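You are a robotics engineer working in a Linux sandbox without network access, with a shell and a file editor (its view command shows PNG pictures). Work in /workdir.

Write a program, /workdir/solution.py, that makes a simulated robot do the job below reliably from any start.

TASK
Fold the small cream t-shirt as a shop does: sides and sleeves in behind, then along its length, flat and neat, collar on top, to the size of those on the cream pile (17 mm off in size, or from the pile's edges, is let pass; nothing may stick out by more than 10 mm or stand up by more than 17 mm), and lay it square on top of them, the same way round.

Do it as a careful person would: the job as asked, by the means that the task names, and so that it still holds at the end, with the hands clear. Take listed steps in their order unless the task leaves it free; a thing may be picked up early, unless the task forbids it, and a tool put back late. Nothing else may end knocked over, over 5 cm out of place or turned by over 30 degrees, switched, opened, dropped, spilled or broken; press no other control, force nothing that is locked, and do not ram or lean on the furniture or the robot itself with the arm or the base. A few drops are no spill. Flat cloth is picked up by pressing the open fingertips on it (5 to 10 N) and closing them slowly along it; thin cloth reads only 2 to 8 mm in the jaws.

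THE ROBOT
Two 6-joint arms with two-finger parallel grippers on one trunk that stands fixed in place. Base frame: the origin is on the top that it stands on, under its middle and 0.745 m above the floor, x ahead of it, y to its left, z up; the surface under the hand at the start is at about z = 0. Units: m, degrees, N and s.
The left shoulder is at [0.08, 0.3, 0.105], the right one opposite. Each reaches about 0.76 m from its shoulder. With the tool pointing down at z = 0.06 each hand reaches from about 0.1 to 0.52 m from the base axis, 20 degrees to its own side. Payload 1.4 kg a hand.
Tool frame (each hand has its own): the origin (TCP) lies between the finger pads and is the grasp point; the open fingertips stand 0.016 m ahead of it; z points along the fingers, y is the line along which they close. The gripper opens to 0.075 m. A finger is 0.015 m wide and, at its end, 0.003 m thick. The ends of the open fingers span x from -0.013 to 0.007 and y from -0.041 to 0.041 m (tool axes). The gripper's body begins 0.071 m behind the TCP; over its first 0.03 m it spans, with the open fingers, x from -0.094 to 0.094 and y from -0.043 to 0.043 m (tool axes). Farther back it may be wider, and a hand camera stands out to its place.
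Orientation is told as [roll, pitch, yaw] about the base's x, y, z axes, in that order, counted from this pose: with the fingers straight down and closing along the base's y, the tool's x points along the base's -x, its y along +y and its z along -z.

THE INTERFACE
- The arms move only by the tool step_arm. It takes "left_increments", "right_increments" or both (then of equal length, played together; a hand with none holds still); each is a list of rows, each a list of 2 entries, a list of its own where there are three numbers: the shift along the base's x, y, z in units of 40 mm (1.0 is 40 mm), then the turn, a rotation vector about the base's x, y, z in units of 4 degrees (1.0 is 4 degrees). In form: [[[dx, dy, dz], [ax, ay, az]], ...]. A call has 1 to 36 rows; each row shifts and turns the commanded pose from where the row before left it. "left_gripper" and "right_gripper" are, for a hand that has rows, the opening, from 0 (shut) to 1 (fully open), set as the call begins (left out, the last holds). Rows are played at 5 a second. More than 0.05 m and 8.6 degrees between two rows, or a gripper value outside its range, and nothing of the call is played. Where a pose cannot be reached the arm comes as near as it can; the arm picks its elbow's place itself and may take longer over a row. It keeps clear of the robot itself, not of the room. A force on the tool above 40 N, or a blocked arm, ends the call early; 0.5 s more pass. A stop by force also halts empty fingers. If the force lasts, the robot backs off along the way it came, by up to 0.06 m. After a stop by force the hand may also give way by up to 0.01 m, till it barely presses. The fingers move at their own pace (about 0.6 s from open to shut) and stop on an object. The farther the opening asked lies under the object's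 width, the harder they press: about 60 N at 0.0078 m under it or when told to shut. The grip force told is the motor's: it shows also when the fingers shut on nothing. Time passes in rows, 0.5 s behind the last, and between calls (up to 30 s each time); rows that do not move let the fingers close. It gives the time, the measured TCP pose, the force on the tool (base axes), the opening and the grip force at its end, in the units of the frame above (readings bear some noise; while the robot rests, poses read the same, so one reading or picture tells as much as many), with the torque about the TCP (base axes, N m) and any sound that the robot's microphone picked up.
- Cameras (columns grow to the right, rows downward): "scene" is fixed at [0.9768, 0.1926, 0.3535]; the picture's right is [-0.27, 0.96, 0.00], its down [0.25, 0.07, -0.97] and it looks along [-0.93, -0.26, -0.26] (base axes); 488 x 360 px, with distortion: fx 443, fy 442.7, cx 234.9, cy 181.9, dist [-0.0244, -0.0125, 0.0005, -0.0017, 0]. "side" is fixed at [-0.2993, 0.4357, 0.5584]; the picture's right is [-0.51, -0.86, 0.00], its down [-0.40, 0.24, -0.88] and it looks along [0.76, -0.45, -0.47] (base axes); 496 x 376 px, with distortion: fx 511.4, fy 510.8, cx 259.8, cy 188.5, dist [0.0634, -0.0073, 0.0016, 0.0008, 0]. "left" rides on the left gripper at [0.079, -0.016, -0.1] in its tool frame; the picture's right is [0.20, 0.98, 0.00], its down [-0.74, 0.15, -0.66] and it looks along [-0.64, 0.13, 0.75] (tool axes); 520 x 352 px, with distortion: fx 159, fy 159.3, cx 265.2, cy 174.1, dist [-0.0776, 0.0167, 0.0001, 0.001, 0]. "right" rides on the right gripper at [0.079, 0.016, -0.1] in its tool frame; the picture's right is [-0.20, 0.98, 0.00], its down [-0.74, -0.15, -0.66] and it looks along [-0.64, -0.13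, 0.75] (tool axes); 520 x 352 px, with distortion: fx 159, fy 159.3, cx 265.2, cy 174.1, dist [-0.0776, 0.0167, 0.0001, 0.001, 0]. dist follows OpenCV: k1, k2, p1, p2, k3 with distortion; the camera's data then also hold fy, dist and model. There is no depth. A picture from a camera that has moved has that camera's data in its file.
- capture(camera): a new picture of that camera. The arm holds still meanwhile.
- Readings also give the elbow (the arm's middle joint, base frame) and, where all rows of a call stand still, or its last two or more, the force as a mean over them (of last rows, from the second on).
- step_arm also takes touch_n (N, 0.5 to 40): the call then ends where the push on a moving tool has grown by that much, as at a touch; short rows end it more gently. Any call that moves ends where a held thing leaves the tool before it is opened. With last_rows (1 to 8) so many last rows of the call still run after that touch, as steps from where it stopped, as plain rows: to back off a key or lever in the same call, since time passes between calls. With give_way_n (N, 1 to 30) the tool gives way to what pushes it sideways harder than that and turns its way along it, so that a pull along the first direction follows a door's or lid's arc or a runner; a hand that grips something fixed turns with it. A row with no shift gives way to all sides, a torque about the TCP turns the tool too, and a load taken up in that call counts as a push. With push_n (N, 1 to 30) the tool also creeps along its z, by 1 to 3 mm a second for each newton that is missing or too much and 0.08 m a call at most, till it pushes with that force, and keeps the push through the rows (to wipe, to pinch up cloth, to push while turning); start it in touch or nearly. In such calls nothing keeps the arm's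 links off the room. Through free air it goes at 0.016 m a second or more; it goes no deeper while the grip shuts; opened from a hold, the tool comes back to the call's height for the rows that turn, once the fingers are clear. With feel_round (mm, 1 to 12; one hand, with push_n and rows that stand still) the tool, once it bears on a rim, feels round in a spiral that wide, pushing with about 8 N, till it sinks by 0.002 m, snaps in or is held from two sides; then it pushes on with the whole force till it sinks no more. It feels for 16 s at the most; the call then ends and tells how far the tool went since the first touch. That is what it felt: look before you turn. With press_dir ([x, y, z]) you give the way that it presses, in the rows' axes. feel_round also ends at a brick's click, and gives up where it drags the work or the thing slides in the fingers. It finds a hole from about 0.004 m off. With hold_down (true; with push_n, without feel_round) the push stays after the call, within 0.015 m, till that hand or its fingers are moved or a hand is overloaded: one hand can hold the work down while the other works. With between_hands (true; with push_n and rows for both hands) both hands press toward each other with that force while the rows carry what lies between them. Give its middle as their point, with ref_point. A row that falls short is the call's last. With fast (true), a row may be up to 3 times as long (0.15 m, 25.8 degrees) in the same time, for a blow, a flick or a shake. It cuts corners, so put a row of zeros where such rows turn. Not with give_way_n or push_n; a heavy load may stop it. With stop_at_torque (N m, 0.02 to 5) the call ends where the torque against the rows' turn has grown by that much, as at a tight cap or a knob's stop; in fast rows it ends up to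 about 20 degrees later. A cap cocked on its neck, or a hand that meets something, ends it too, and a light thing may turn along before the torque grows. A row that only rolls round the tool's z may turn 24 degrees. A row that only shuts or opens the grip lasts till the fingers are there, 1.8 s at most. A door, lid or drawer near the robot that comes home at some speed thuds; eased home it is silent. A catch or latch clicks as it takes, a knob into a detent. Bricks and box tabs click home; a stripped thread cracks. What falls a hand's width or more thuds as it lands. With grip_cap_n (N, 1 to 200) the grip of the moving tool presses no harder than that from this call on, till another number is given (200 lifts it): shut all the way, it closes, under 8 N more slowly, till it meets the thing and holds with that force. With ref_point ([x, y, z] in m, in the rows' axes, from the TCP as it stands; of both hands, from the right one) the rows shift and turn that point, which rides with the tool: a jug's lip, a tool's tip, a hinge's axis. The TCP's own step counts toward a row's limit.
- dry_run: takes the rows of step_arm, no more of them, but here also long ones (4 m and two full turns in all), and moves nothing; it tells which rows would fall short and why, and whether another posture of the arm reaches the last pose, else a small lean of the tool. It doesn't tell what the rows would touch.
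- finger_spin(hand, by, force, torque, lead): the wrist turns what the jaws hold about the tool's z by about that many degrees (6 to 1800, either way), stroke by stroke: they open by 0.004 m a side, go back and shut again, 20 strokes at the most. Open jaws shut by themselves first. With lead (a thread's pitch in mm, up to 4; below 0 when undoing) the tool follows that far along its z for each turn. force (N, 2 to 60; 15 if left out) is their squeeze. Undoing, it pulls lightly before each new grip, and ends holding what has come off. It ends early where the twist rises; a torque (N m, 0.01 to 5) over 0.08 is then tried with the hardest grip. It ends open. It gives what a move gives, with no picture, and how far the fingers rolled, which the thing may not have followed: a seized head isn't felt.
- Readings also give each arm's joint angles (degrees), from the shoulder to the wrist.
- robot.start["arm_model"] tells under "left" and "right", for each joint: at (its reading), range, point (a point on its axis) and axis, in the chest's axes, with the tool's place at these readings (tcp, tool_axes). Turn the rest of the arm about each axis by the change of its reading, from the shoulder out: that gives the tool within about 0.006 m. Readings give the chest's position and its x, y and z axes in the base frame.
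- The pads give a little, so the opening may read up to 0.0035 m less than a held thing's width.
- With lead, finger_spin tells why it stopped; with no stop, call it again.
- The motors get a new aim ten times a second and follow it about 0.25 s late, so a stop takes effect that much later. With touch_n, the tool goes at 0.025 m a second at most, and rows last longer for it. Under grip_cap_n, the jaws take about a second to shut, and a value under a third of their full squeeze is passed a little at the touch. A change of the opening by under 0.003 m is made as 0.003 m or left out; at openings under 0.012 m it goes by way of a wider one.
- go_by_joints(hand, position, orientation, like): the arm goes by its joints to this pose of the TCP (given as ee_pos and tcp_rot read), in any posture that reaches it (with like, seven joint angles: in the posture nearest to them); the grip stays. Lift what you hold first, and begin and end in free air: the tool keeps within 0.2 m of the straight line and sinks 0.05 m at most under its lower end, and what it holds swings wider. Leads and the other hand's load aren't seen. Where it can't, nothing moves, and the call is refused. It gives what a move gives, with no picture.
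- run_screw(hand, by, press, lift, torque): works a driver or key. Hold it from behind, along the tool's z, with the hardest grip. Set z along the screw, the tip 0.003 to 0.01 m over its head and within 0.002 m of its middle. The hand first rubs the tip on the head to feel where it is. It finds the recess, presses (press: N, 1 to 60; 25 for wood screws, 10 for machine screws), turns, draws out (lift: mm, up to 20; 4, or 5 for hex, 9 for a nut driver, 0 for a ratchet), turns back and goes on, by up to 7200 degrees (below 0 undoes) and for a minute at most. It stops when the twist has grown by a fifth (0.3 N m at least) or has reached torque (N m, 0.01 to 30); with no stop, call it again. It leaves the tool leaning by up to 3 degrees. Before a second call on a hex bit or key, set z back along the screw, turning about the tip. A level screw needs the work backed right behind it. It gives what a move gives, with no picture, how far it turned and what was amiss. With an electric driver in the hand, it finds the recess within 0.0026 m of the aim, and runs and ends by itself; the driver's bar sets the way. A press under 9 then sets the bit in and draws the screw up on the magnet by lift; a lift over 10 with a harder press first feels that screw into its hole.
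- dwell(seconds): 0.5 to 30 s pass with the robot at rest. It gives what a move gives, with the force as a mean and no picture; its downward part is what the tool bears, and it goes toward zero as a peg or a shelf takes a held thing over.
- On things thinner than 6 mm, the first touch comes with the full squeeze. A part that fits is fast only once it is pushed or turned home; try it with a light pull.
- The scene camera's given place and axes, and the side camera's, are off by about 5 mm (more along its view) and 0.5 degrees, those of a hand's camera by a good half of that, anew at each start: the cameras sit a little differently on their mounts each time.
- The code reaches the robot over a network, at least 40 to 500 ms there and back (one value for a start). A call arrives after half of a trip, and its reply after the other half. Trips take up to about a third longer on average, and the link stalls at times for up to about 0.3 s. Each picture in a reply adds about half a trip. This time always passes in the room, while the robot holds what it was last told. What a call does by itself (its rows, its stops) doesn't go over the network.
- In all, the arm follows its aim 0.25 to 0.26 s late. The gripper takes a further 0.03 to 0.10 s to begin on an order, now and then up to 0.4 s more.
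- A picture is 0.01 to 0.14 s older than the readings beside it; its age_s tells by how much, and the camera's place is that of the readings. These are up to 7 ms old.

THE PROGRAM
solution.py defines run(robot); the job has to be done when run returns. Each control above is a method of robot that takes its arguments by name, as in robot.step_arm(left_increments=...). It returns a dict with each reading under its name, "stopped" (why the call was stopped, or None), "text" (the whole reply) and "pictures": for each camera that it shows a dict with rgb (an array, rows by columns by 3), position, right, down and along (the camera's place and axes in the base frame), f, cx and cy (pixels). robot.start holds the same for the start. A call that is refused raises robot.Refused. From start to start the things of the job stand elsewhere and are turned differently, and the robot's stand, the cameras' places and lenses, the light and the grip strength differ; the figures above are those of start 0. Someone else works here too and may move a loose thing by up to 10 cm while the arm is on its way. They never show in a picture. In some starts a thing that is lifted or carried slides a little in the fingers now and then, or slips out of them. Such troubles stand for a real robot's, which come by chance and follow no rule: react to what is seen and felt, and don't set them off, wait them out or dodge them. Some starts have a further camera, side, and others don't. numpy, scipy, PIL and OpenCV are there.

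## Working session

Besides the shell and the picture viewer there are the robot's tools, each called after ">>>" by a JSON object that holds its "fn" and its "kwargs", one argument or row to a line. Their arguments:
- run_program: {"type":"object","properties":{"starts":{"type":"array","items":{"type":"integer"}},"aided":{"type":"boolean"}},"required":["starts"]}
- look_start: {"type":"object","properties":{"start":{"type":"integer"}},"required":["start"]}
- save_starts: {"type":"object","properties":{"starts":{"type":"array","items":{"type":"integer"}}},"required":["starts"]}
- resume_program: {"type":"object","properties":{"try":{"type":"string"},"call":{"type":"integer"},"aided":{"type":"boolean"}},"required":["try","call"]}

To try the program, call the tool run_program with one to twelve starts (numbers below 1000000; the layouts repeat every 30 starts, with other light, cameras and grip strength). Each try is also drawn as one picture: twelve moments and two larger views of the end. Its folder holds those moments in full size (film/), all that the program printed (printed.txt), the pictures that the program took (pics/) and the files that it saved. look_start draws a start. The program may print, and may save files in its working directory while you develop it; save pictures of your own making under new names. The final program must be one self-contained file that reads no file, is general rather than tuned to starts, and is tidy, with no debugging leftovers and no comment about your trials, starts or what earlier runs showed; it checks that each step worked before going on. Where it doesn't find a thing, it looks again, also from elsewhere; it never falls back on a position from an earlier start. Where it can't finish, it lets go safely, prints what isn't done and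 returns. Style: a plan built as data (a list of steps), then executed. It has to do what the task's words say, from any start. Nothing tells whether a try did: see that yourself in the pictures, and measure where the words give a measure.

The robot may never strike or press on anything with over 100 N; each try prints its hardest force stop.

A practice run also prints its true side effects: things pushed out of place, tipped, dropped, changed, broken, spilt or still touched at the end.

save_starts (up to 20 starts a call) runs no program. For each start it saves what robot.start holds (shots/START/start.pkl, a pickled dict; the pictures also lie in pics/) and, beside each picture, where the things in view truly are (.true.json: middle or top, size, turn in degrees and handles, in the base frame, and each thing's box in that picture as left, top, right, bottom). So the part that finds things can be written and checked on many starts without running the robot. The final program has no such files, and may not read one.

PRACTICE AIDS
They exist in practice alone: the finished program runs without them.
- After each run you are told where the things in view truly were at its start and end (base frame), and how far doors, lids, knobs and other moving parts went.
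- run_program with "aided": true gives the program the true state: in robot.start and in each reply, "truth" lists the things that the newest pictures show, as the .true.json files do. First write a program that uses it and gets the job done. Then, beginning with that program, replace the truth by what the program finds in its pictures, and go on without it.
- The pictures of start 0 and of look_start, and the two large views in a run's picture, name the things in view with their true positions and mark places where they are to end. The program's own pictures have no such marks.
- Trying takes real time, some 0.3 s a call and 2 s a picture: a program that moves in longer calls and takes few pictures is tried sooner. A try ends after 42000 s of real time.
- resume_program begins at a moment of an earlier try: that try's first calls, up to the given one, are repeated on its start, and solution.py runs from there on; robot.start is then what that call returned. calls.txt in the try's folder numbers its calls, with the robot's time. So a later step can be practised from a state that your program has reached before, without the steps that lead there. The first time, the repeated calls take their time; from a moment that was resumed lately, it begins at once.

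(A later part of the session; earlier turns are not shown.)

```bash
cd /workdir; ls -la; wc -l *.py; cat lib0.py lib1.py lib2.py
```

```text
total 1376
drwxr-xr-x  7 agent agent    4096 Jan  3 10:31 .
drwxr-xr-x 22 root  root     4096 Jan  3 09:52 ..
-rw-r--r--  1 agent agent     626 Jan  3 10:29 a1.py
-rw-r--r--  1 agent agent    1217 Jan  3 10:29 a2.py
-rw-r--r--  1 agent agent     611 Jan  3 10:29 a3.py
-rw-r--r--  1 agent agent    3141 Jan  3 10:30 a4.py
-rw-r--r--  1 agent agent    2143 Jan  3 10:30 a5.py
-rw-r--r--  1 agent agent     930 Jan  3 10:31 a6.py
-rw-r--r--  1 agent agent    1019 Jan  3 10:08 e1.py
-rw-r--r--  1 agent agent     777 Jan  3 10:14 e2.py
-rw-r--r--  1 agent agent    1912 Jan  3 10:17 e3.py
-rw-r--r--  1 agent agent    3608 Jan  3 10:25 e4.py
-rw-r--r--  1 agent agent 1288860 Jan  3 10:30 fit4.pkl
-rw-r--r--  1 agent agent     996 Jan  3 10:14 lay.py
-rw-r--r--  1 agent agent    2391 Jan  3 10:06 lib0.py
-rw-r--r--  1 agent agent    2121 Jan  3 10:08 lib1.py
-rw-r--r--  1 agent agent    1114 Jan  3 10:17 lib2.py
-rw-r--r--  1 agent agent     750 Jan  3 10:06 m2.py
-rw-r--r--  1 agent agent     437 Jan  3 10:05 mont.py
drwxr-xr-x  2 agent agent    4096 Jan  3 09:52 pics
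-rw-r--r--  1 agent agent     679 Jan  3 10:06 reach.py
drwxr-xr-x 16 agent agent    4096 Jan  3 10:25 runs
-rw-r--r--  1 agent agent     776 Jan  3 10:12 sheet.py
drwxr-xr-x 32 agent agent    4096 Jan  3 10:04 shots
-rw-r--r--  1 agent agent    9234 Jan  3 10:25 solution.py
drwxr-xr-x  3 agent agent    4096 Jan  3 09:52 start0
-rw-r--r--  1 agent agent     878 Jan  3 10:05 summ.py
drwxr-xr-x  2 agent agent    4096 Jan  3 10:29 v
   11 a1.py
   20 a2.py
   10 a3.py
   52 a4.py
   36 a5.py
   13 a6.py
   20 e1.py
   16 e2.py
   30 e3.py
   54 e4.py
   15 lay.py
   47 lib0.py
   41 lib1.py
   24 lib2.py
   14 m2.py
   10 mont.py
   17 reach.py
   11 sheet.py
  166 solution.py
   14 summ.py
  621 total
import numpy as np, cv2, pickle, time
from scipy.spatial.transform import Rotation as Rot
DOWN=np.diag([-1.,1.,-1.])
def rpy(r,p,y): return Rot.from_euler('xyz',[r,p,y],degrees=True).as_matrix()@DOWN
def to_rpy(R): return Rot.from_matrix(R@DOWN).as_euler('xyz',degrees=True)
def rodr(a,t):
    K=np.array([[0,-a[2],a[1]],[a[2],0,-a[0]],[-a[1],a[0],0]])
    return np.eye(3)+np.sin(t)*K+(1-np.cos(t))*K@K
class Kin:
    def __init__(s,start,side):
        m=start['arm_model'][side]; i=[0,1,3,4,5,6]
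        s.at=np.radians(np.array(m['at'])[i]); s.rng=np.radians(np.array(m['range'])[i])
        c=np.array(start['chest position'])
        s.pt=np.array(m['point'])[i]+c; s.ax=np.array(m['axis'])[i]; s.ax/=np.linalg.norm(s.ax,axis=1)[:,None]
        s.tcp=np.array(m['tcp'])+c; s.R=Rot.from_matrix(np.array(m['tool_axes']).T).as_matrix()
    def fk(s,q,full=False):
        R=np.eye(3);t=np.zeros(3);P=[];A=[]
        for k in range(6):
            P.append(R@s.pt[k]+t);A.append(R@s.ax[k])
            r=rodr(s.ax[k],q[k]-s.at[k]); t=t+R@(s.pt[k]-r@s.pt[k]); R=R@r
        p=R@s.tcp+t
        if full: return p,R@s.R,np.array(P),np.array(A)
        return p,R@s.R
    def ik(s,p,R,q0=None,n=60):
        q=s.at.copy() if q0 is None else q0.copy()
        for _ in range(n):
            pp,RR,P,A=s.fk(q,True)
            e=np.r_[p-pp,0.2*Rot.from_matrix(R@RR.T).as_rotvec()]
            if np.linalg.norm(e)<1e-4: break
            J=np.r_[np.cross(A,pp-P).T,0.2*A.T]
            d=J.T@np.linalg.solve(J@J.T+1e-4*np.eye(6),e)
            d*=min(1,0.3/np.abs(d).max())
            q=np.clip(q+d,s.rng[:,0],s.rng[:,1])
        return q,np.linalg.norm(e)
def project(c,P):
    d=np.asarray(P,float)-c['position']
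    x=d@c['right'];y=d@c['down'];z=d@c['along']
    ok=z>0.01; z=np.where(ok,z,1); x=x/z;y=y/z
    k1,k2,p1,p2,k3=c['dist']; r2=x*x+y*y
    ok&=r2<(6 if c['f']<250 else 1.2)
    g=1+k1*r2+k2*r2**2+k3*r2**3
    u=c['f']*(x*g+2*p1*x*y+p2*(r2+2*x*x))+c['cx']; v=c['fy']*(y*g+p1*(r2+2*y*y)+2*p2*x*y)+c['cy']
    return np.stack([np.where(ok,u,-1e4),np.where(ok,v,-1e4)],-1)
def topview(c,z=0.0,res=0.002,x0=-0.05,x1=0.85,y0=-0.65,y1=0.65):
    X,Y=np.meshgrid(np.arange(x1,x0,-res),np.arange(y1,y0,-res),indexing='ij')
    uv=project(c,np.stack([X,Y,np.full_like(X,z)],-1)).astype(np.float32)
    return cv2.remap(np.ascontiguousarray(c['rgb']),uv[...,0],uv[...,1],cv2.INTER_LINEAR)
class Bot:
    def __init__(s,robot):
        s.r=robot; s.last=robot.start; s.n=0
        s.cmd={h:s.pose(h) for h in ('left','right')}
    def pose(s,h): return np.array(s.last[h+'_ee_pos']),rpy(*s.last[h+'_tcp_rot'])
    def log(s,tag,hs):
        r=s.last
        for h in hs:
            print('%-10s t=%.1f %s cmd'%(tag,r['t'],h[0]),np.round(s.cmd[h][0],4),np.round(to_rpy(s.cmd[h][1]),1),'at',r[h+'_ee_pos'],r[h+'_tcp_rot'],'F',r[h+'_contact_force'],'gap',r[h+'_finger_gap'],r[h+'_grasp_force'],r['stopped'] or '', 'wall %.0f'%(time.time()%10000))
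    def play(s,paths,grip={},tag='',**kw):
        n=max(len(v) for v in paths.values())
        for i0 in range(0,n,36):
            a=dict(kw)
            for h,v in paths.items():
                rows=[]
                for i in range(i0,min(n,i0+36)):
                    p,R=v[min(i,len(v)-1)]; p0,R0=s.cmd[h]
                    rows.append([((p-p0)/0.04).tolist(),(Rot.from_matrix(R@R0.T).as_rotvec(degrees=True)/4).tolist()])
                    s.cmd[h]=(np.array(p),R)
                a[h+'_increments']=rows
                if h in grip: a[h+'_gripper']=grip[h]
            s.last=s.r.step_arm(**a); s.log(tag,paths)
            if s.last['stopped']: print(s.last['text']); break
        return s.last
    def go(s,tg,step=0.03,ang=6,hold=0,n=None,**kw):
        tg={h:(np.array(p,float),s.cmd[h][1] if R is None else R) for h,(p,R) in tg.items()}
        if n is None:
            n=1
            for h,(p,R) in tg.items():
                n=max(n,int(np.ceil(np.linalg.norm(p-s.cmd[h][0])/step)),int(np.ceil(np.degrees(Rot.from_matrix(R@s.cmd[h][1].T).magnitude())/ang)))
        paths={}
        for h,(p,R) in tg.items():
            p0,R0=s.cmd[h]; w=Rot.from_matrix(R@R0.T).as_rotvec()
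            paths[h]=[(p0+(p-p0)*k/n,Rot.from_rotvec(w*k/n).as_matrix()@R0) for k in range(1,n+1)]+[(p,R)]*hold
        return s.play(paths,**kw)
    def still(s,hs,n,**kw): return s.play({h:[s.cmd[h]]*n for h in hs},**kw)
    def cap(s,*cams):
        out={}
        for c in cams:
            r=s.r.capture(camera=c); out[c]=r['pictures'][c]
        return out
import os
H=('left','right')
def orient(yaw,tilt=0,roll=0):
    return Rot.from_euler('ZXY',[yaw,roll,-tilt],degrees=True).as_matrix()@DOWN
def tcp(tip,R): return np.array(tip,float)-0.016*R[:,2]+0.003*R[:,0]
def tip_of(b,h):
    p,R=b.pose(h); return p+0.016*R[:,2]-0.003*R[:,0]
def path(b,keys,speed=0.1,ang=25,hold=0,**kw):
    "keys: list of {hand:(tip,R)}"
    out={h:[] for h in keys[0]}; cur={h:b.cmd[h] for h in out}
    for k in keys:
        k={h:(tcp(*k[h]),k[h][1]) for h in out}
        n=max(1,*[int(np.ceil(max(np.linalg.norm(k[h][0]-cur[h][0])/speed,np.degrees(Rot.from_matrix(k[h][1]@cur[h][1].T).magnitude())/ang)*5-1e-6)) for h in out])
        for h in out:
            (p0,R0),(p,R)=cur[h],k[h]; w=Rot.from_matrix(R@R0.T).as_rotvec()
            out[h]+=[(p0+(p-p0)*i/n,Rot.from_rotvec(w*i/n).as_matrix()@R0) for i in range(1,n+1)]
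        cur=k
    for h in out: out[h]+=[out[h][-1]]*hold
    return b.play(out,**kw)
def resync(b,hs):
    for h in hs:
        p,R=b.pose(h); b.cmd[h]=(p+[0,0,0.004],R)
def truth(r,name='small'):
    return [t for t in r.get('truth',[]) if name in t['name']]
```

```bash
cd /workdir; cat e3.py; echo ------; cat e4.py; echo ------; cat a4.py; echo -----; cat lay.py; cat sheet.py; ls runs
```

```text
VAR={9:dict(op=1.0),13:dict(op=0.6),14:dict(op=0.4),16:dict(op=0.6,roll=35),24:dict(op=0.25),25:dict(op=0.6,push=4)}
CEN={9:(0.396,-0.146),13:(0.401,-0.145),14:(0.412,-0.131),16:(0.427,-0.122),24:(0.412,-0.088),25:(0.406,-0.14)}
def run(robot):
    b=Bot(robot); print(os.getcwd())
    t=truth(robot.start)[0]
    k=min(CEN,key=lambda k:np.linalg.norm(np.array(CEN[k])-t['centre'][:2])); V=VAR[k]; print(k,V)
    c=np.array(t['own_corners']); N=np.array(t['neck']); v=(c[0]+c[1])/2-N; v/=np.linalg.norm(v)
    u=np.array([v[1],-v[0],0]); u*=np.sign(u[1]); N[2]=0; v[2]=0
    yaw=np.degrees(np.arctan2(-u[0],u[1])); Z=np.array([0,0,1.])
    G={'right':N+0.0945*u+0.03*v,'left':N+0.0945*u+0.412*v}
    def key(du,z,roll=0,tl=35): return {'right':(G['right']+du*u+z*Z,orient(yaw,tl,0)),'left':(G['left']+du*u+z*Z,orient(yaw,0,-roll))}
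    path(b,[key(0,0.09)],speed=0.2,grip={h:V['op'] for h in H},tag='over')
    path(b,[key(0,0.02)],hold=2,tag='hover')
    b.cap('left','right')
    r=b.still(H,8,push_n=V.get('push',7),tag='push'); print(r['text'][-300:])
    r=b.still(H,8,push_n=V.get('push',7),grip={h:0 for h in H},tag='close')
    b.cap('left','right')
    b.go({h:(b.cmd[h][0]+[0,0,0.045],None) for h in H},step=0.015,hold=1,tag='raise'); resync(b,H)
    path(b,[key(-0.06,0.17,25,45)],hold=2,tag='lift')
    b.cap('left','right','scene','side')
    rl=V.get('roll',0)
    path(b,[key(0.02,0.09,20,45)],tag='sweep')
    b.cap('left','scene')
    path(b,[key(0.10,0.025,rl,42),key(0.12,0.015,rl,42)],hold=1,tag='sweep')
    b.cap('left','right','scene','side')
    b.still(H,3,grip={h:0.35 for h in H},tag='open')
    path(b,[key(0.14,0.05,rl,42),key(0.14,0.12,15,45)],hold=1,tag='off')
    r=robot.capture(camera='left'); print(r['truth'])
    path(b,[{'left':([0.3,0.2,0.15],orient(-60,15)),'right':([0.33,-0.27,0.15],orient(60,15))}],speed=0.2,hold=2,tag='look')
    b.cap('left','right','scene','side')
------
def run(robot):
    b=Bot(robot); b.log=lambda *a:None
    S=int(os.getcwd().split('start')[-1]); rng=np.random.default_rng(S)
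    K={h:Kin(robot.start,h) for h in H}
    t=truth(robot.start)[0]; C=np.array(t['centre']); recs=[]
    home={h:b.cmd[h] for h in H}
    def rows(h,p,R):
        p0,R0=b.cmd[h]; return [[((np.array(p)-p0)/0.04).tolist(),(Rot.from_matrix(R@R0.T).as_rotvec(degrees=True)/4).tolist()]]
    park={'left':(np.array([0.3,0.36,0.2]),orient(0,25)),'right':(np.array([0.3,-0.36,0.2]),orient(0,25))}
    b.go(park,hold=1)
    for h in H:
        sg=1 if h=='left' else -1; n=0
        while n<22:
            p=np.array([rng.uniform(0.2,0.55),sg*rng.uniform(-0.1,0.3),rng.uniform(0.09,0.25)])
            az=np.degrees(np.arctan2(p[1]-0.3*sg,p[0]-0.06))
            R=orient(az,rng.uniform(0,35),rng.uniform(-20,20))@rodr(np.array([0,0,1.]),np.radians(rng.uniform(-100,100)))
            q,e=K[h].ik(p,R)
            if e>1e-3 or (np.minimum(q-K[h].rng[:,0],K[h].rng[:,1]-q)<0.06).any() or np.hypot(p[0]-.06,p[1]-.3*sg)<0.2: continue
            cam=p+R@[0.079,0,-0.1]; d=R.T@(C-cam); d/=np.linalg.norm(d)
            if d@np.array([-0.3,0,0.95])<0.86: continue
            if 'every row' not in robot.dry_run(**{h+'_increments':rows(h,p,R)})['text']: continue
            r=b.go({h:(p,R)},hold=3,step=0.035,ang=7,grip={h:0.0 if n%2 else 0.6})
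            if np.linalg.norm(b.pose(h)[0]-p)>0.02: print('off',r['text'].split('\n')[-1]); resync(b,[h])
            r=robot.capture(camera=h); n+=1
            recs.append(dict(h=h,cmd=(p,R),pic=r['pictures'][h],r={k:v for k,v in b.last.items() if k not in('pictures','truth')},cap={k:v for k,v in r.items() if k!='pictures'}))
        b.go({h:park[h]},hold=1)
    pickle.dump(dict(recs=recs,start=robot.start),open('cal.pkl','wb'))
    # self-collision samples
    out=[]
    for i in range(350):
        tg={}
        if i%3==0:
            h=H[i%2]; sg=1 if h=='left' else -1
            while 1:
                if i%4<2: a=rng.uniform(-1.4,1.2)*sg; rr=rng.uniform(0.07,0.2); p=np.array([0.06+rr*np.cos(a),0.3*sg+rr*np.sin(a),rng.uniform(0.02,0.2)])
                elif i%8<6: p=np.array([rng.uniform(0.05,0.2),rng.uniform(-0.1,0.1),rng.uniform(0.02,0.2)])
                else: p=np.array([rng.uniform(0.1,0.25),-sg*rng.uniform(0.1,0.3),rng.uniform(0.04,0.15)])
                az=np.degrees(np.arctan2(p[1]-0.3*sg,p[0]-0.06))
                R=orient(az,rng.uniform(-25,50),rng.uniform(-30,30))@rodr(np.array([0,0,1.]),np.radians(rng.uniform(-100,100)))
                q,e=K[h].ik(p,R)
                if e<1e-3 and (np.minimum(q-K[h].rng[:,0],K[h].rng[:,1]-q)>0.06).all(): break
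            tg[h]=(p,R,q)
        else:
            while len(tg)<2:
                tg={}; c=np.array([rng.uniform(0.25,0.45),rng.uniform(-0.25,0.25),rng.uniform(0.03,0.2)]); a=rng.uniform(-1.7,1.7); L=rng.uniform(0.07,0.2)
                for h,sg in (('left',1),('right',-1)):
                    p=c+sg*L*np.array([np.sin(a),np.cos(a),0]); az=np.degrees(np.arctan2(p[1]-0.3*sg,p[0]-0.06))
                    R=orient(az,rng.uniform(0,55),rng.uniform(-25,25))@rodr(np.array([0,0,1.]),np.radians(rng.uniform(-100,100)))
                    q,e=K[h].ik(p,R)
                    if e<1e-3 and (np.minimum(q-K[h].rng[:,0],K[h].rng[:,1]-q)>0.06).all() and np.hypot(p[0]-.06,p[1]-.3*sg)>0.2: tg[h]=(p,R,q)
        r=robot.dry_run(**{h+'_increments':rows(h,*v[:2]) for h,v in tg.items()})
        out.append((tg,r['text']))
    pickle.dump(dict(out=out,cmd=b.cmd,last={k:v for k,v in b.last.items() if k!='pictures'}),open('dry.pkl','wb'))
    print('done')
------
from a2 import *
from scipy.optimize import least_squares
from scipy.ndimage import map_coordinates
HALF=np.array([(0,0),(0.03,-0.003),(0.055,-0.012),(0.066,-0.002),(0.135,0.027),(0.257,0.094),(0.202,0.183),(0.167,0.170),(0.1664,0.4342),(0,0.4342)])
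def outline(half,step=0.008):
    poly=np.vstack([half,(half*[-1,1])[-2:0:-1]]); P=[];Nn=[];I=[]
    for i in range(len(poly)):
        a,b=poly[i],poly[(i+1)%len(poly)]; L=np.linalg.norm(b-a); n=max(1,int(L/step))
        for k in range(n): P.append(a+(b-a)*(k+.5)/n); Nn.append(np.array([b[1]-a[1],a[0]-b[0]])/L); I.append((i,(k+.5)/n))
    return np.array(P),np.array(Nn),I
def moved(c,x):
    R=Rot.from_rotvec(x[:3]).as_matrix(); d=dict(c)
    for k in ('right','down','along'): d[k]=R@c[k]
    d['position']=c['position']+x[3:6]; return d
def feats(c):
    f=cv2.GaussianBlur(c['rgb'].astype(np.float32),(0,0),0.8)+3
    return np.log(f[...,0]/f[...,2]),f[...,0]
def samp(im,uv): return map_coordinates(im,[uv[...,1],uv[...,0]],order=1,cval=np.nan)
def fit(c,fr,half=HALF):
    N,u,v=fr; P,Nn,_=outline(half); W=N+P[:,:1]*u+P[:,1:]*v; Wn=Nn[:,:1]*u+Nn[:,1:]*v
    ch,br=feats(c); dark=br<np.percentile(br,95)*0.27
    def uvn(x):
        d=moved(c,x); a=project(d,W); t=project(d,W+0.002*np.cross(Wn,[0,0,1]))-a; o=project(d,W+0.002*Wn)-a
        n=np.c_[t[:,1],-t[:,0]]; n/=np.linalg.norm(n,axis=1)[:,None]+1e-9; n*=np.sign((n*o).sum(1))[:,None]; return a,n
    chd=np.where(dark,np.nan,ch)
    best=(-1,None)
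    for rx in np.radians(np.arange(-6,6.1,1.5)):
      for ry in np.radians(np.arange(-6,6.1,1.5)):
        for rz in np.radians(np.arange(-4,4.1,2)):
            x=np.r_[rx,ry,rz,0,0,0]; a,n=uvn(x); s=np.nansum(np.clip(samp(chd,a+4*n)-samp(chd,a-4*n),-.1,0.3))
            if s>best[0]: best=(s,x)
    x=best[1]
    for rng in (10,6,4,3):
        a,n=uvn(x); ts=np.arange(-rng,rng+.1,0.25)
        g=samp(chd,a[:,None]+(ts[:,None]+1.5)*n[:,None])-samp(chd,a[:,None]+(ts[:,None]-1.5)*n[:,None])
        ok=~np.isnan(g).any(1); g=np.nan_to_num(g); m=g.max(1); ok&=m>0.12
        w=np.clip(g-0.6*m[:,None],0,None); t=(w*ts).sum(1)/(w.sum(1)+1e-9); e=a+t[:,None]*n
        res=lambda x:np.r_[((project(moved(c,x),W[ok])-e[ok])*n[ok]).sum(1),x[:3]/0.1,x[3:]/0.03]
        s=least_squares(res,x,loss='cauchy',f_scale=0.7); x=s.x
    r=res(x)[:-6]; cov=np.linalg.inv(s.jac.T@s.jac)
    return x,ok,e,n,np.median(np.abs(r)) if len(r) else 9,cov
if __name__=='__main__':
    out={}
    for S in (18,26,12,48):
        d=pickle.load(open(f'runs/007_start{S}/cal.pkl','rb')); fr=sframe([t for t in d['start']['truth'] if 'neck' in t][0])
        out[S]=[]
        for r in d['recs']:
            x,ok,e,n,md,cov=fit(r['pic'],fr); out[S].append((x,ok,e,n,md,cov))
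            if S==18:
                h=r['h'];p=np.array(r['r'][h+'_ee_pos']); c=r['pic']['position']; dp=c+x[3:]+Rot.from_rotvec(x[:3]).apply(p-c)-p
                print(h[0],np.round(np.degrees(x[:3]),1),np.round(x[3:]*1e3),'tcp',np.round(dp*1e3),ok.sum(),'%.2f'%md,np.round(np.degrees(np.sqrt(np.diag(cov)[:3])).max(),1),np.round(r['r'][h+'_joint angles'])[[0,1,3,4,5,6]])
    pickle.dump(out,open('fit4.pkl','wb'))
-----
import json,glob,pickle,numpy as np
def layout(s):
    th={}
    for f in sorted(glob.glob(f'/workdir/shots/{s%30}/pics/*.true.json')):
        for t in json.load(open(f))['things']: th[(t['name'],tuple(t['centre']))]=t
    sh=[t for t in th.values() if 'neck' in t][0]
    pile=max([t for t in th.values() if 'folded' in t['name']],key=lambda t:t['centre'][2])
    off=[t for t in th.values() if 'offcut' in t['name']]
    return sh,pile,off[0]['centre'] if off else None
if __name__=='__main__':
  for s in range(30):
    sh,p,off=layout(s); a=np.radians(p['yaw']+90); d=np.array([np.cos(a),np.sin(a)]); n=np.array([-d[1],d[0]]); c=np.array(p['centre'][:2])
    sg=np.sign(c[1]); own=np.array([.06,.3*sg]); oth=np.array([.06,-.3*sg]); n*=np.sign(n[1])*sg
    f=lambda q,b:'(%.2f %5.2f r%.2f)'%(q[0],q[1],np.linalg.norm(q-b))
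    print(s,'dir %4.0f'%np.degrees(a),'fold out',f(c-.11*d+.075*n,own),'in',f(c-.11*d-.075*n,oth),'collar out',f(c+.09*d+.075*n,own),'in',f(c+.09*d-.075*n,oth),off[:2])
import sys,glob,cv2,numpy as np,os
# usage: sheet.py out cols width files...
out,cols,w=sys.argv[1],int(sys.argv[2]),int(sys.argv[3]); ims=[]
for f in sys.argv[4:]:
    im=cv2.imread(f); h=int(w*0.72)
    s=min(w/im.shape[1],h/im.shape[0]); im=cv2.resize(im,None,fx=s,fy=s,interpolation=cv2.INTER_CUBIC if s>1 else cv2.INTER_AREA)
    m=np.percentile(im,99); im=np.clip((im/max(m,1))**0.8*250,0,255).astype(np.uint8)
    c=np.zeros((h,w,3),np.uint8); c[:im.shape[0],:im.shape[1]]=im[:h,:w]
    cv2.putText(c,f.split('/')[-3][-8:]+' '+os.path.basename(f)[:-4] if f.count('/')>1 else f,(4,16),0,0.5,(0,255,255),1); ims.append(c)
while len(ims)%cols: ims.append(np.zeros_like(ims[0]))
cv2.imwrite(out,np.vstack([np.hstack(ims[i:i+cols]) for i in range(0,len(ims),cols)]),[1,88])
002_start1
004_start1
005_start12
005_start6
006_start13
006_start14
006_start16
006_start24
006_start25
006_start9
007_start12
007_start18
007_start26
007_start48
```

View /workdir/start0/pics/000_scene.png

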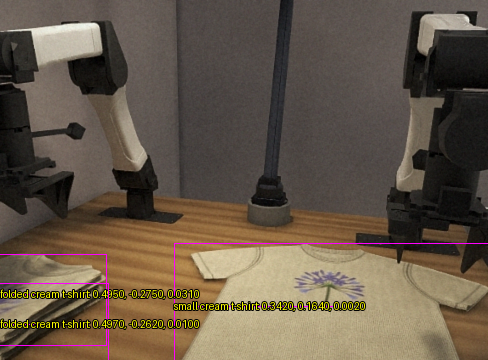

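```bash
cd /workdir; python lay.py; ls runs/006_start25 runs/006_start25/*/; cat a2.py; cat shots/3/pics/*side*.true.json | head -150
```

```text
0 dir  175 fold out (0.60 -0.36 r0.54) in (0.61 -0.21 r0.75) collar out (0.40 -0.34 r0.34) in (0.41 -0.19 r0.61) [0.42, 0.58]
1 dir  -16 fold out (0.28  0.35 r0.22) in (0.24  0.21 r0.54) collar out (0.47  0.30 r0.41) in (0.43  0.15 r0.58) [0.28, -0.63]
2 dir  159 fold out (0.41 -0.42 r0.37) in (0.47 -0.28 r0.70) collar out (0.23 -0.34 r0.17) in (0.28 -0.20 r0.55) [0.37, 0.53]
3 dir   16 fold out (0.16  0.37 r0.12) in (0.20  0.23 r0.55) collar out (0.35  0.43 r0.32) in (0.40  0.28 r0.67) [0.28, -0.58]
4 dir    7 fold out (0.23  0.33 r0.17) in (0.25  0.18 r0.51) collar out (0.43  0.35 r0.37) in (0.45  0.20 r0.63) [0.28, -0.58]
5 dir  -22 fold out (0.20  0.39 r0.17) in (0.14  0.26 r0.56) collar out (0.39  0.32 r0.33) in (0.33  0.18 r0.55) [0.28, -0.58]
6 dir    9 fold out (0.13  0.29 r0.07) in (0.16  0.14 r0.45) collar out (0.33  0.32 r0.27) in (0.35  0.17 r0.55) [0.28, -0.58]
7 dir   -9 fold out (0.26  0.39 r0.22) in (0.24  0.24 r0.57) collar out (0.46  0.36 r0.40) in (0.44  0.21 r0.63) [0.18, -0.58]
8 dir   -4 fold out (0.20  0.43 r0.19) in (0.19  0.28 r0.60) collar out (0.40  0.42 r0.36) in (0.39  0.27 r0.66) [0.23, -0.53]
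9 dir    7 fold out (0.19  0.33 r0.13) in (0.20  0.19 r0.51) collar out (0.39  0.36 r0.33) in (0.40  0.21 r0.61) [0.28, -0.58]
10 dir    7 fold out (0.26  0.41 r0.23) in (0.28  0.26 r0.60) collar out (0.46  0.43 r0.42) in (0.48  0.28 r0.72) [0.23, -0.53]
11 dir   20 fold out (0.27  0.36 r0.22) in (0.32  0.22 r0.59) collar out (0.46  0.43 r0.42) in (0.51  0.29 r0.74) [0.23, -0.53]
12 dir  188 fold out (0.49 -0.43 r0.45) in (0.47 -0.28 r0.72) collar out (0.30 -0.46 r0.29) in (0.28 -0.31 r0.65) [0.37, 0.53]
13 dir    3 fold out (0.16  0.37 r0.12) in (0.17  0.22 r0.53) collar out (0.36  0.38 r0.31) in (0.37  0.23 r0.62) [0.28, -0.58]
14 dir   -3 fold out (0.17  0.32 r0.11) in (0.16  0.17 r0.48) collar out (0.37  0.31 r0.31) in (0.36  0.16 r0.55) [0.28, -0.58]
15 dir  174 fold out (0.50 -0.45 r0.47) in (0.52 -0.30 r0.76) collar out (0.31 -0.43 r0.28) in (0.32 -0.28 r0.64) [0.37, 0.53]
16 dir   -4 fold out (0.17  0.30 r0.11) in (0.16  0.15 r0.47) collar out (0.37  0.29 r0.31) in (0.36  0.14 r0.53) [0.28, -0.58]
17 dir   32 fold out (0.17  0.29 r0.11) in (0.25  0.16 r0.50) collar out (0.34  0.39 r0.29) in (0.42  0.26 r0.67) [0.28, -0.58]
18 dir    0 fold out (0.17  0.42 r0.16) in (0.17  0.27 r0.58) collar out (0.36  0.42 r0.33) in (0.36  0.27 r0.65) [0.23, -0.53]
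19 dir  -13 fold out (0.18  0.37 r0.14) in (0.14  0.23 r0.53) collar out (0.37  0.33 r0.31) in (0.34  0.18 r0.56) [0.28, -0.58]
20 dir  164 fold out (0.55 -0.31 r0.49) in (0.59 -0.16 r0.71) collar out (0.36 -0.25 r0.30) in (0.40 -0.11 r0.53) [0.42, 0.58]
21 dir   14 fold out (0.15  0.36 r0.11) in (0.19  0.22 r0.53) collar out (0.35  0.41 r0.31) in (0.38  0.27 r0.65) [0.23, -0.53]
22 dir  -19 fold out (0.32  0.39 r0.28) in (0.27  0.25 r0.59) collar out (0.51  0.33 r0.45) in (0.46  0.18 r0.63) [0.28, -0.58]
23 dir    8 fold out (0.15  0.39 r0.13) in (0.17  0.24 r0.55) collar out (0.35  0.42 r0.31) in (0.37  0.27 r0.65) [0.28, -0.58]
24 dir    0 fold out (0.18  0.41 r0.16) in (0.18  0.26 r0.57) collar out (0.38  0.41 r0.34) in (0.38  0.26 r0.64) [0.28, -0.58]
25 dir   13 fold out (0.17  0.31 r0.11) in (0.20  0.17 r0.49) collar out (0.36  0.36 r0.31) in (0.40  0.21 r0.61) [0.28, -0.58]
26 dir    5 fold out (0.18  0.37 r0.14) in (0.19  0.22 r0.54) collar out (0.38  0.39 r0.33) in (0.39  0.24 r0.63) [0.23, -0.53]
27 dir   15 fold out (0.15  0.31 r0.09) in (0.19  0.16 r0.48) collar out (0.34  0.36 r0.29) in (0.38  0.21 r0.61) [0.28, -0.63]
28 dir   33 fold out (0.22  0.35 r0.17) in (0.30  0.23 r0.58) collar out (0.39  0.46 r0.37) in (0.47  0.34 r0.76) [0.23, -0.53]
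29 dir  156 fold out (0.54 -0.36 r0.48) in (0.60 -0.22 r0.75) collar out (0.36 -0.28 r0.30) in (0.42 -0.14 r0.57) [0.42, 0.58]
runs/006_start25:
calls.txt
film
film.png
pics
printed.txt
solution.py

runs/006_start25/film/:
00_0s.png
01_7s.png
02_7s.png
03_12s.png
04_15s.png
05_17s.png
06_17s.png
07_19s.png
08_25s.png
09_26s.png
10_26s.png
11_26s.png

runs/006_start25/pics/:
000_left.json
000_left.png
000_right.json
000_right.png
000_scene.json
000_scene.png
000_side.json
000_side.png
003_left.json
003_left.png
004_right.json
004_right.png
008_left.json
008_left.png
009_right.json
009_right.png
013_left.json
013_left.png
014_right.json
014_right.png
015_scene.json
015_scene.png
016_side.json
016_side.png
018_left.json
018_left.png
019_scene.json
019_scene.png
021_left.json
021_left.png
022_right.json
022_right.png
023_scene.json
023_scene.png
024_side.json
024_side.png
027_left.json
027_left.png
030_left.json
030_left.png
031_right.json
031_right.png
032_scene.json
032_scene.png
033_side.json
033_side.png
from lib0 import *
def sframe(t):
    c=np.array(t['own_corners']); N=np.array(t['neck']); v=(c[0]+c[1])/2-N; v[2]=0; v/=np.linalg.norm(v)
    return N,np.array([-v[1],v[0],0]),v
def sview(c,fr,res=0.001):
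    N,u,v=fr
    V,U=np.meshgrid(np.arange(-0.05,0.48,res),np.arange(-0.3,0.3,res),indexing='ij')
    uv=project(c,N+U[...,None]*u+V[...,None]*v).astype(np.float32)
    return cv2.remap(np.ascontiguousarray(c['rgb']),uv[...,0],uv[...,1],cv2.INTER_CUBIC)
if __name__=='__main__':
    d=pickle.load(open('runs/007_start18/cal.pkl','rb'))
    t=[t for t in d['start']['truth'] if 'neck' in t][0]; fr=sframe(t)
    print([(np.round((np.array(c)-fr[0])@fr[1],4),np.round((np.array(c)-fr[0])@fr[2],4)) for c in t['own_corners']])
    a=sview(d['recs'][21]['pic'],fr); b=sview(d['recs'][6]['pic'],fr)
    f=a.astype(float)+1; ch=np.log(f[...,0]/f[...,2]); ch=np.clip((ch-0.1)*250,0,255).astype(np.uint8)
    im=np.hstack([a,b,np.dstack([ch]*3)])[:,:,::-1].copy()
    for k in (0,600):
        for x in range(0,600,50): cv2.line(im,(k+x,0),(k+x,530),(255,0,0) if x==300 else (90,90,90),1)
        for y in range(0,530,50): cv2.line(im,(k,y),(k+600,y),(255,0,0) if y==50 else (90,90,90),1)
    cv2.imwrite('v/a.png',im)
{"time_s": 0.0, "things": [{"name": "small cream t-shirt", "centre": [0.425, -0.163, 0.002], "corners": [[0.552, -0.409, 0.003], [0.527, 0.095, 0.003], [0.185, -0.008, 0.002], [0.202, -0.341, 0.002]], "top_z": 0.008, "own_corners": [[0.185, -0.008, 0.002], [0.202, -0.341, 0.002], [0.552, -0.409, 0.003], [0.527, 0.095, 0.003]], "lies_open": 1.0, "neck": [0.628, -0.152, 0.002], "box": [24, 198, 335, 386]}, {"name": "folded cream t-shirt", "centre": [0.288, 0.33, 0.031], "size": [0.189, 0.229, 0.021], "yaw": -74.0, "tilt": 0, "foot_top_z": [0.021, 0.042], "box": [505, 330, 522, 356]}, {"name": "folded cream t-shirt", "centre": [0.29, 0.327, 0.01], "size": [0.189, 0.229, 0.021], "yaw": -76.0, "tilt": 0, "foot_top_z": [-0.002, 0.022]}, {"name": "paper offcut", "centre": [0.28, -0.58,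 0.015], "corners": [[0.342, -0.555, 0.015], [0.223, -0.545, 0.015], [0.218, -0.605, 0.015], [0.337, -0.615, 0.015]], "top_z": 0.015, "own_corners": [[0.223, -0.545, 0.015], [0.218, -0.605, 0.015], [0.337, -0.615, 0.015], [0.342, -0.555, 0.015]], "lies_open": 1.0, "box": [118, 164, 135, 171]}, {"name": "desk fan", "centre": [0.702, -0.595, 0.215], "size": [0.268, 0.22, 0.399], "yaw": -20.0, "tilt": 0, "foot_top_z": [0.015, 0.414], "handles": [[0.7, -0.6, 0.153]]}]}
```

View /workdir/runs/006_start25/film.png

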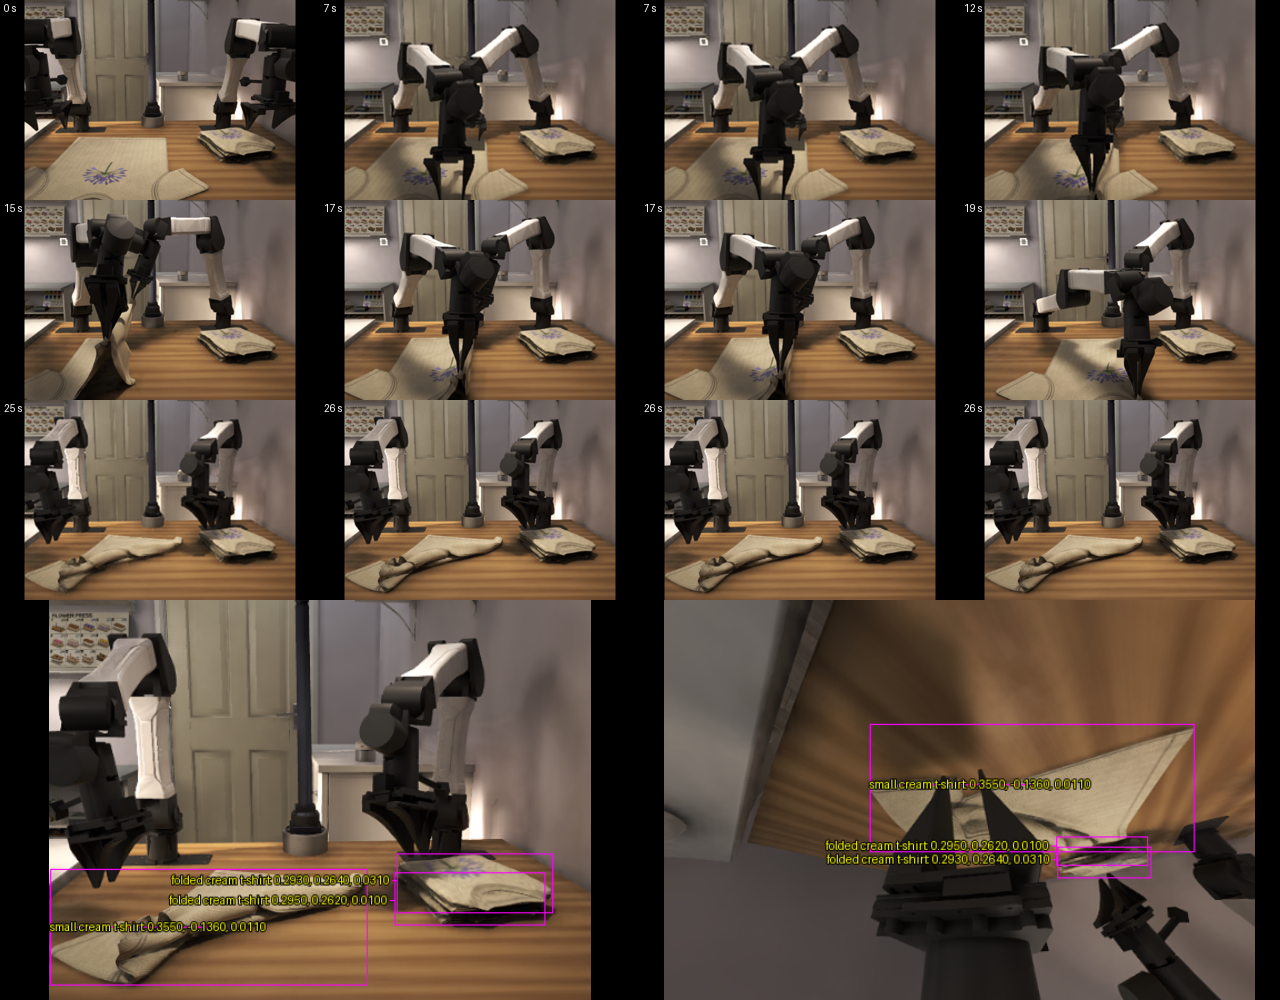

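```bash
cd /workdir; python - <<'E'
import pickle,numpy as np
s=pickle.load(open('shots/0/start.pkl','rb'))
print(s.keys())
for h in ('left','right'):
    m=s['arm_model'][h]
    for k,v in m.items(): print(h,k,v)
print(s['pictures']['left'].keys())
d=pickle.load(open('runs/007_start18/dry.pkl','rb'))
from collections import Counter
import re
print(Counter(re.sub(r'[-\d.]+','#',t) for _,t in d['out']).most_common(12))
E
cat runs/006_start25/calls.txt | head -40; tail -c 1500 runs/006_start25/printed.txt
```

```text
dict_keys(['stopped', 'text', 't', 'left_ee_pos', 'left_tcp_rot', 'left_contact_force', 'left_wrist_torque', 'left_finger_gap', 'left_grasp_force', 'left_joint angles', 'left_elbow', 'right_ee_pos', 'right_tcp_rot', 'right_contact_force', 'right_wrist_torque', 'right_finger_gap', 'right_grasp_force', 'right_joint angles', 'right_elbow', 'chest position', 'chest axes', 'pictures', 'arm_model'])
left at [0.67, 24.63, 0.0, 76.37, 79.25, 89.33, 0.7]
left range [[-148.0, 173.0], [-88.0, 118.0], [0.0, 0.0], [2.0, 175.0], [-88.0, 88.0], [2.0, 178.0], [-118.0, 118.0]]
left point [[0.06, 0.3, -0.0409], [0.08, 0.2997, 0.0], [0.08, 0.2997, 0.0], [0.19, 0.2985, 0.24], [0.4419, 0.2955, 0.2521], [0.4811, 0.2951, 0.178], [0.4415, 0.2951, 0.1428]]
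left axis [[0.0, 0.0, -1.0], [0.0117, 0.9999, 0.0], [0.0, 0.0, 0.0], [0.0117, 0.9999, 0.0], [0.0117, 0.9999, 0.0], [0.9999, -0.0117, -0.0045], [0.0046, 0.0116, 0.9999]]
left slides [False, False, False, False, False, False, False]
left tcp [0.3968, 0.2936, 0.0121]
left tool_axes [[-1.0, -0.0005, 0.0046], [-0.0005, 0.9999, -0.0116], [-0.0046, -0.0116, -0.9999]]
right at [0.48, 25.47, 0.0, 73.62, 81.5, 89.32, 0.72]
right range [[-148.0, 173.0], [-88.0, 118.0], [0.0, 0.0], [2.0, 175.0], [-88.0, 88.0], [2.0, 178.0], [-118.0, 118.0]]
right point [[0.06, -0.3, -0.0409], [0.08, -0.2998, 0.0], [0.08, -0.2998, 0.0], [0.1935, -0.2988, 0.2384], [0.4449, -0.2967, 0.2589], [0.4836, -0.2964, 0.1845], [0.4438, -0.2963, 0.1496]]
right axis [[0.0, 0.0, 1.0], [-0.0084, 1.0, 0.0], [0.0, 0.0, 0.0], [-0.0084, 1.0, 0.0], [-0.0084, 1.0, 0.0], [-0.9999, -0.0084, 0.0103], [-0.0104, 0.0118, -0.9999]]
right slides [False, False, False, False, False, False, False]
right tcp [0.3984, -0.2946, 0.0191]
right tool_axes [[-0.9999, 0.0041, 0.0105], [0.0042, 0.9999, 0.0117], [-0.0104, 0.0118, -0.9999]]
dict_keys(['position', 'right', 'down', 'along', 'f', 'cx', 'cy', 'fy', 'dist', 'model', 'age_s', 'rgb'])
[('every row is in reach', 301), ('left hand would fall short: row # (row #: the arm would meet the other arm; short by # m and # degrees; another posture of the arm reaches the last pose)\nright hand would fall short: row # (row #: the arm would meet the other arm; short by # m and # degrees; another posture of the arm reaches the last pose)', 11), ("right hand would fall short: row # (row #: the arm would meet the robot's body; short by # m and # degrees; no clear posture reaches the last pose from here; it does with the tool turned by [#, #, #] degrees about the base axes)", 11), ("left hand would fall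 short: row # (row #: the arm would meet the robot's body; short by # m and # degrees; no clear posture reaches the last pose from here; it does with the tool turned by [#, #, #] degrees about the base axes)", 9), ("left hand would fall short: row # (row #: the arm would meet the robot's body; short by # m and # degrees; no clear posture reaches the last pose from here)", 4), ("right hand would fall short: row # (row #: the arm would meet the robot's body; short by # m and # degrees; another posture of the arm reaches the last pose)", 3), ("right hand would fall short: row # (row #: the arm would meet the robot's body; short by # m and # degrees; no clear posture reaches the last pose from here)", 3), ('right hand would fall short: row # (row #: the arm would meet the other arm; short by # m and # degrees; no clear posture reaches the last pose from here; it does with the tool turned by [#, #, #] degrees about the base axes)', 2), ("left hand would fall short: row # (row #: the arm would meet the robot's body; short by # m and # degrees; another posture of the arm reaches the last pose)", 2), ('right hand would fall short: row # (row #: the arm would meet the other arm; short by # m and # degrees; no clear posture reaches the last pose from here)', 1), ('left hand would fall short: row # (row #: the arm would meet the other arm; short by # m and # degrees; no clear posture reaches the last pose from here; it does with the tool turned by [#, #, #] degrees about the base axes)\nright hand would fall short: row # (row #: the arm would meet the other arm; short by # m and # degrees; another posture of the arm reaches the last pose)', 1), ('right hand would fall short: row # (row #: the arm would meet the other arm; short by # m and # degrees; another posture of the arm reaches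 the last pose)', 1)]
1 2.6 s step_arm
2 4.4 s step_arm
3 4.4 s capture
4 4.5 s capture
5 6.7 s step_arm
6 10.5 s step_arm
7 10.6 s capture
8 10.7 s capture
9 12.1 s step_arm
10 14.6 s step_arm
11 14.7 s capture
12 14.8 s capture
13 14.9 s capture
14 15.0 s capture
15 16.8 s step_arm
16 16.9 s capture
17 17.0 s capture
18 18.8 s step_arm
19 18.9 s capture
20 18.9 s capture
21 19.1 s capture
22 19.1 s capture
23 20.5 s step_arm
24 21.3 s step_arm
25 21.4 s capture
26 25.4 s step_arm
27 25.5 s capture
28 25.6 s capture
29 25.7 s capture
30 25.8 s capture
, -3.6] F [-0.9, 0.7, 0.5] gap 0.026 0.1  wall 1679
open       t=20.5 r cmd [0.5815 0.0611 0.0249] [ -0.  -42.   -4.4] at [0.5834, 0.0342, 0.0376] [0.7, -42.8, -4.4] F [-1.7, -1.4, 0.6] gap 0.026 0.0  wall 1679
off        t=21.3 r cmd [0.5825 0.0811 0.1292] [  0.  -45.   -4.4] at [0.5828, 0.0339, 0.0375] [0.5, -42.7, -4.3] F [-2.0, -0.4, -0.3] gap 0.026 0.1  wall 1683
off        t=21.3 l cmd [0.2124 0.1135 0.1355] [-15.    0.   -4.4] at [0.2072, 0.0723, 0.0573] [-0.7, 0.1, -3.7] F [0.5, -0.6, -0.1] gap 0.026 0.0  wall 1683
[{'name': 'small cream t-shirt', 'centre': [0.422, -0.057, 0.004], 'corners': [[0.638, 0.017, 0.01], [0.201, 0.095, 0.013], [0.192, -0.193, 0.006], [0.538, -0.284, 0.002]], 'top_z': 0.026, 'own_corners': [[0.195, 0.07, 0.002], [0.192, -0.193, 0.006], [0.538, -0.284, 0.002], [0.504, -0.05, 0.001]], 'lies_open': 0.82, 'neck': [0.623, -0.032, 0.002]}, {'name': 'folded cream t-shirt', 'centre': [0.295, 0.262, 0.01], 'size': [0.189, 0.229, 0.021], 'yaw': -79.0, 'tilt': 0, 'foot_top_z': [-0.002, 0.022]}, {'name': 'folded cream t-shirt', 'centre': [0.293, 0.264, 0.031], 'size': [0.189, 0.229, 0.021], 'yaw': -77.0, 'tilt': 0, 'foot_top_z': [0.021, 0.042]}]
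look       t=25.4 l cmd [0.2965 0.2061 0.1647] [  0. -15. -60.] at [0.2912, 0.169, 0.0892] [14.2, -14.4, -58.9] F [0.6, -1.2, 1.4] gap 0.026 0.1  wall 1715
look       t=25.4 r cmd [ 0.3265 -0.2761  0.1647] [ -0. -15.  60.] at [0.3292, -0.326, 0.0644] [-0.7, -12.0, 59.5] F [2.5, 0.9, 0.4] gap 0.026 0.1  wall 1715
```

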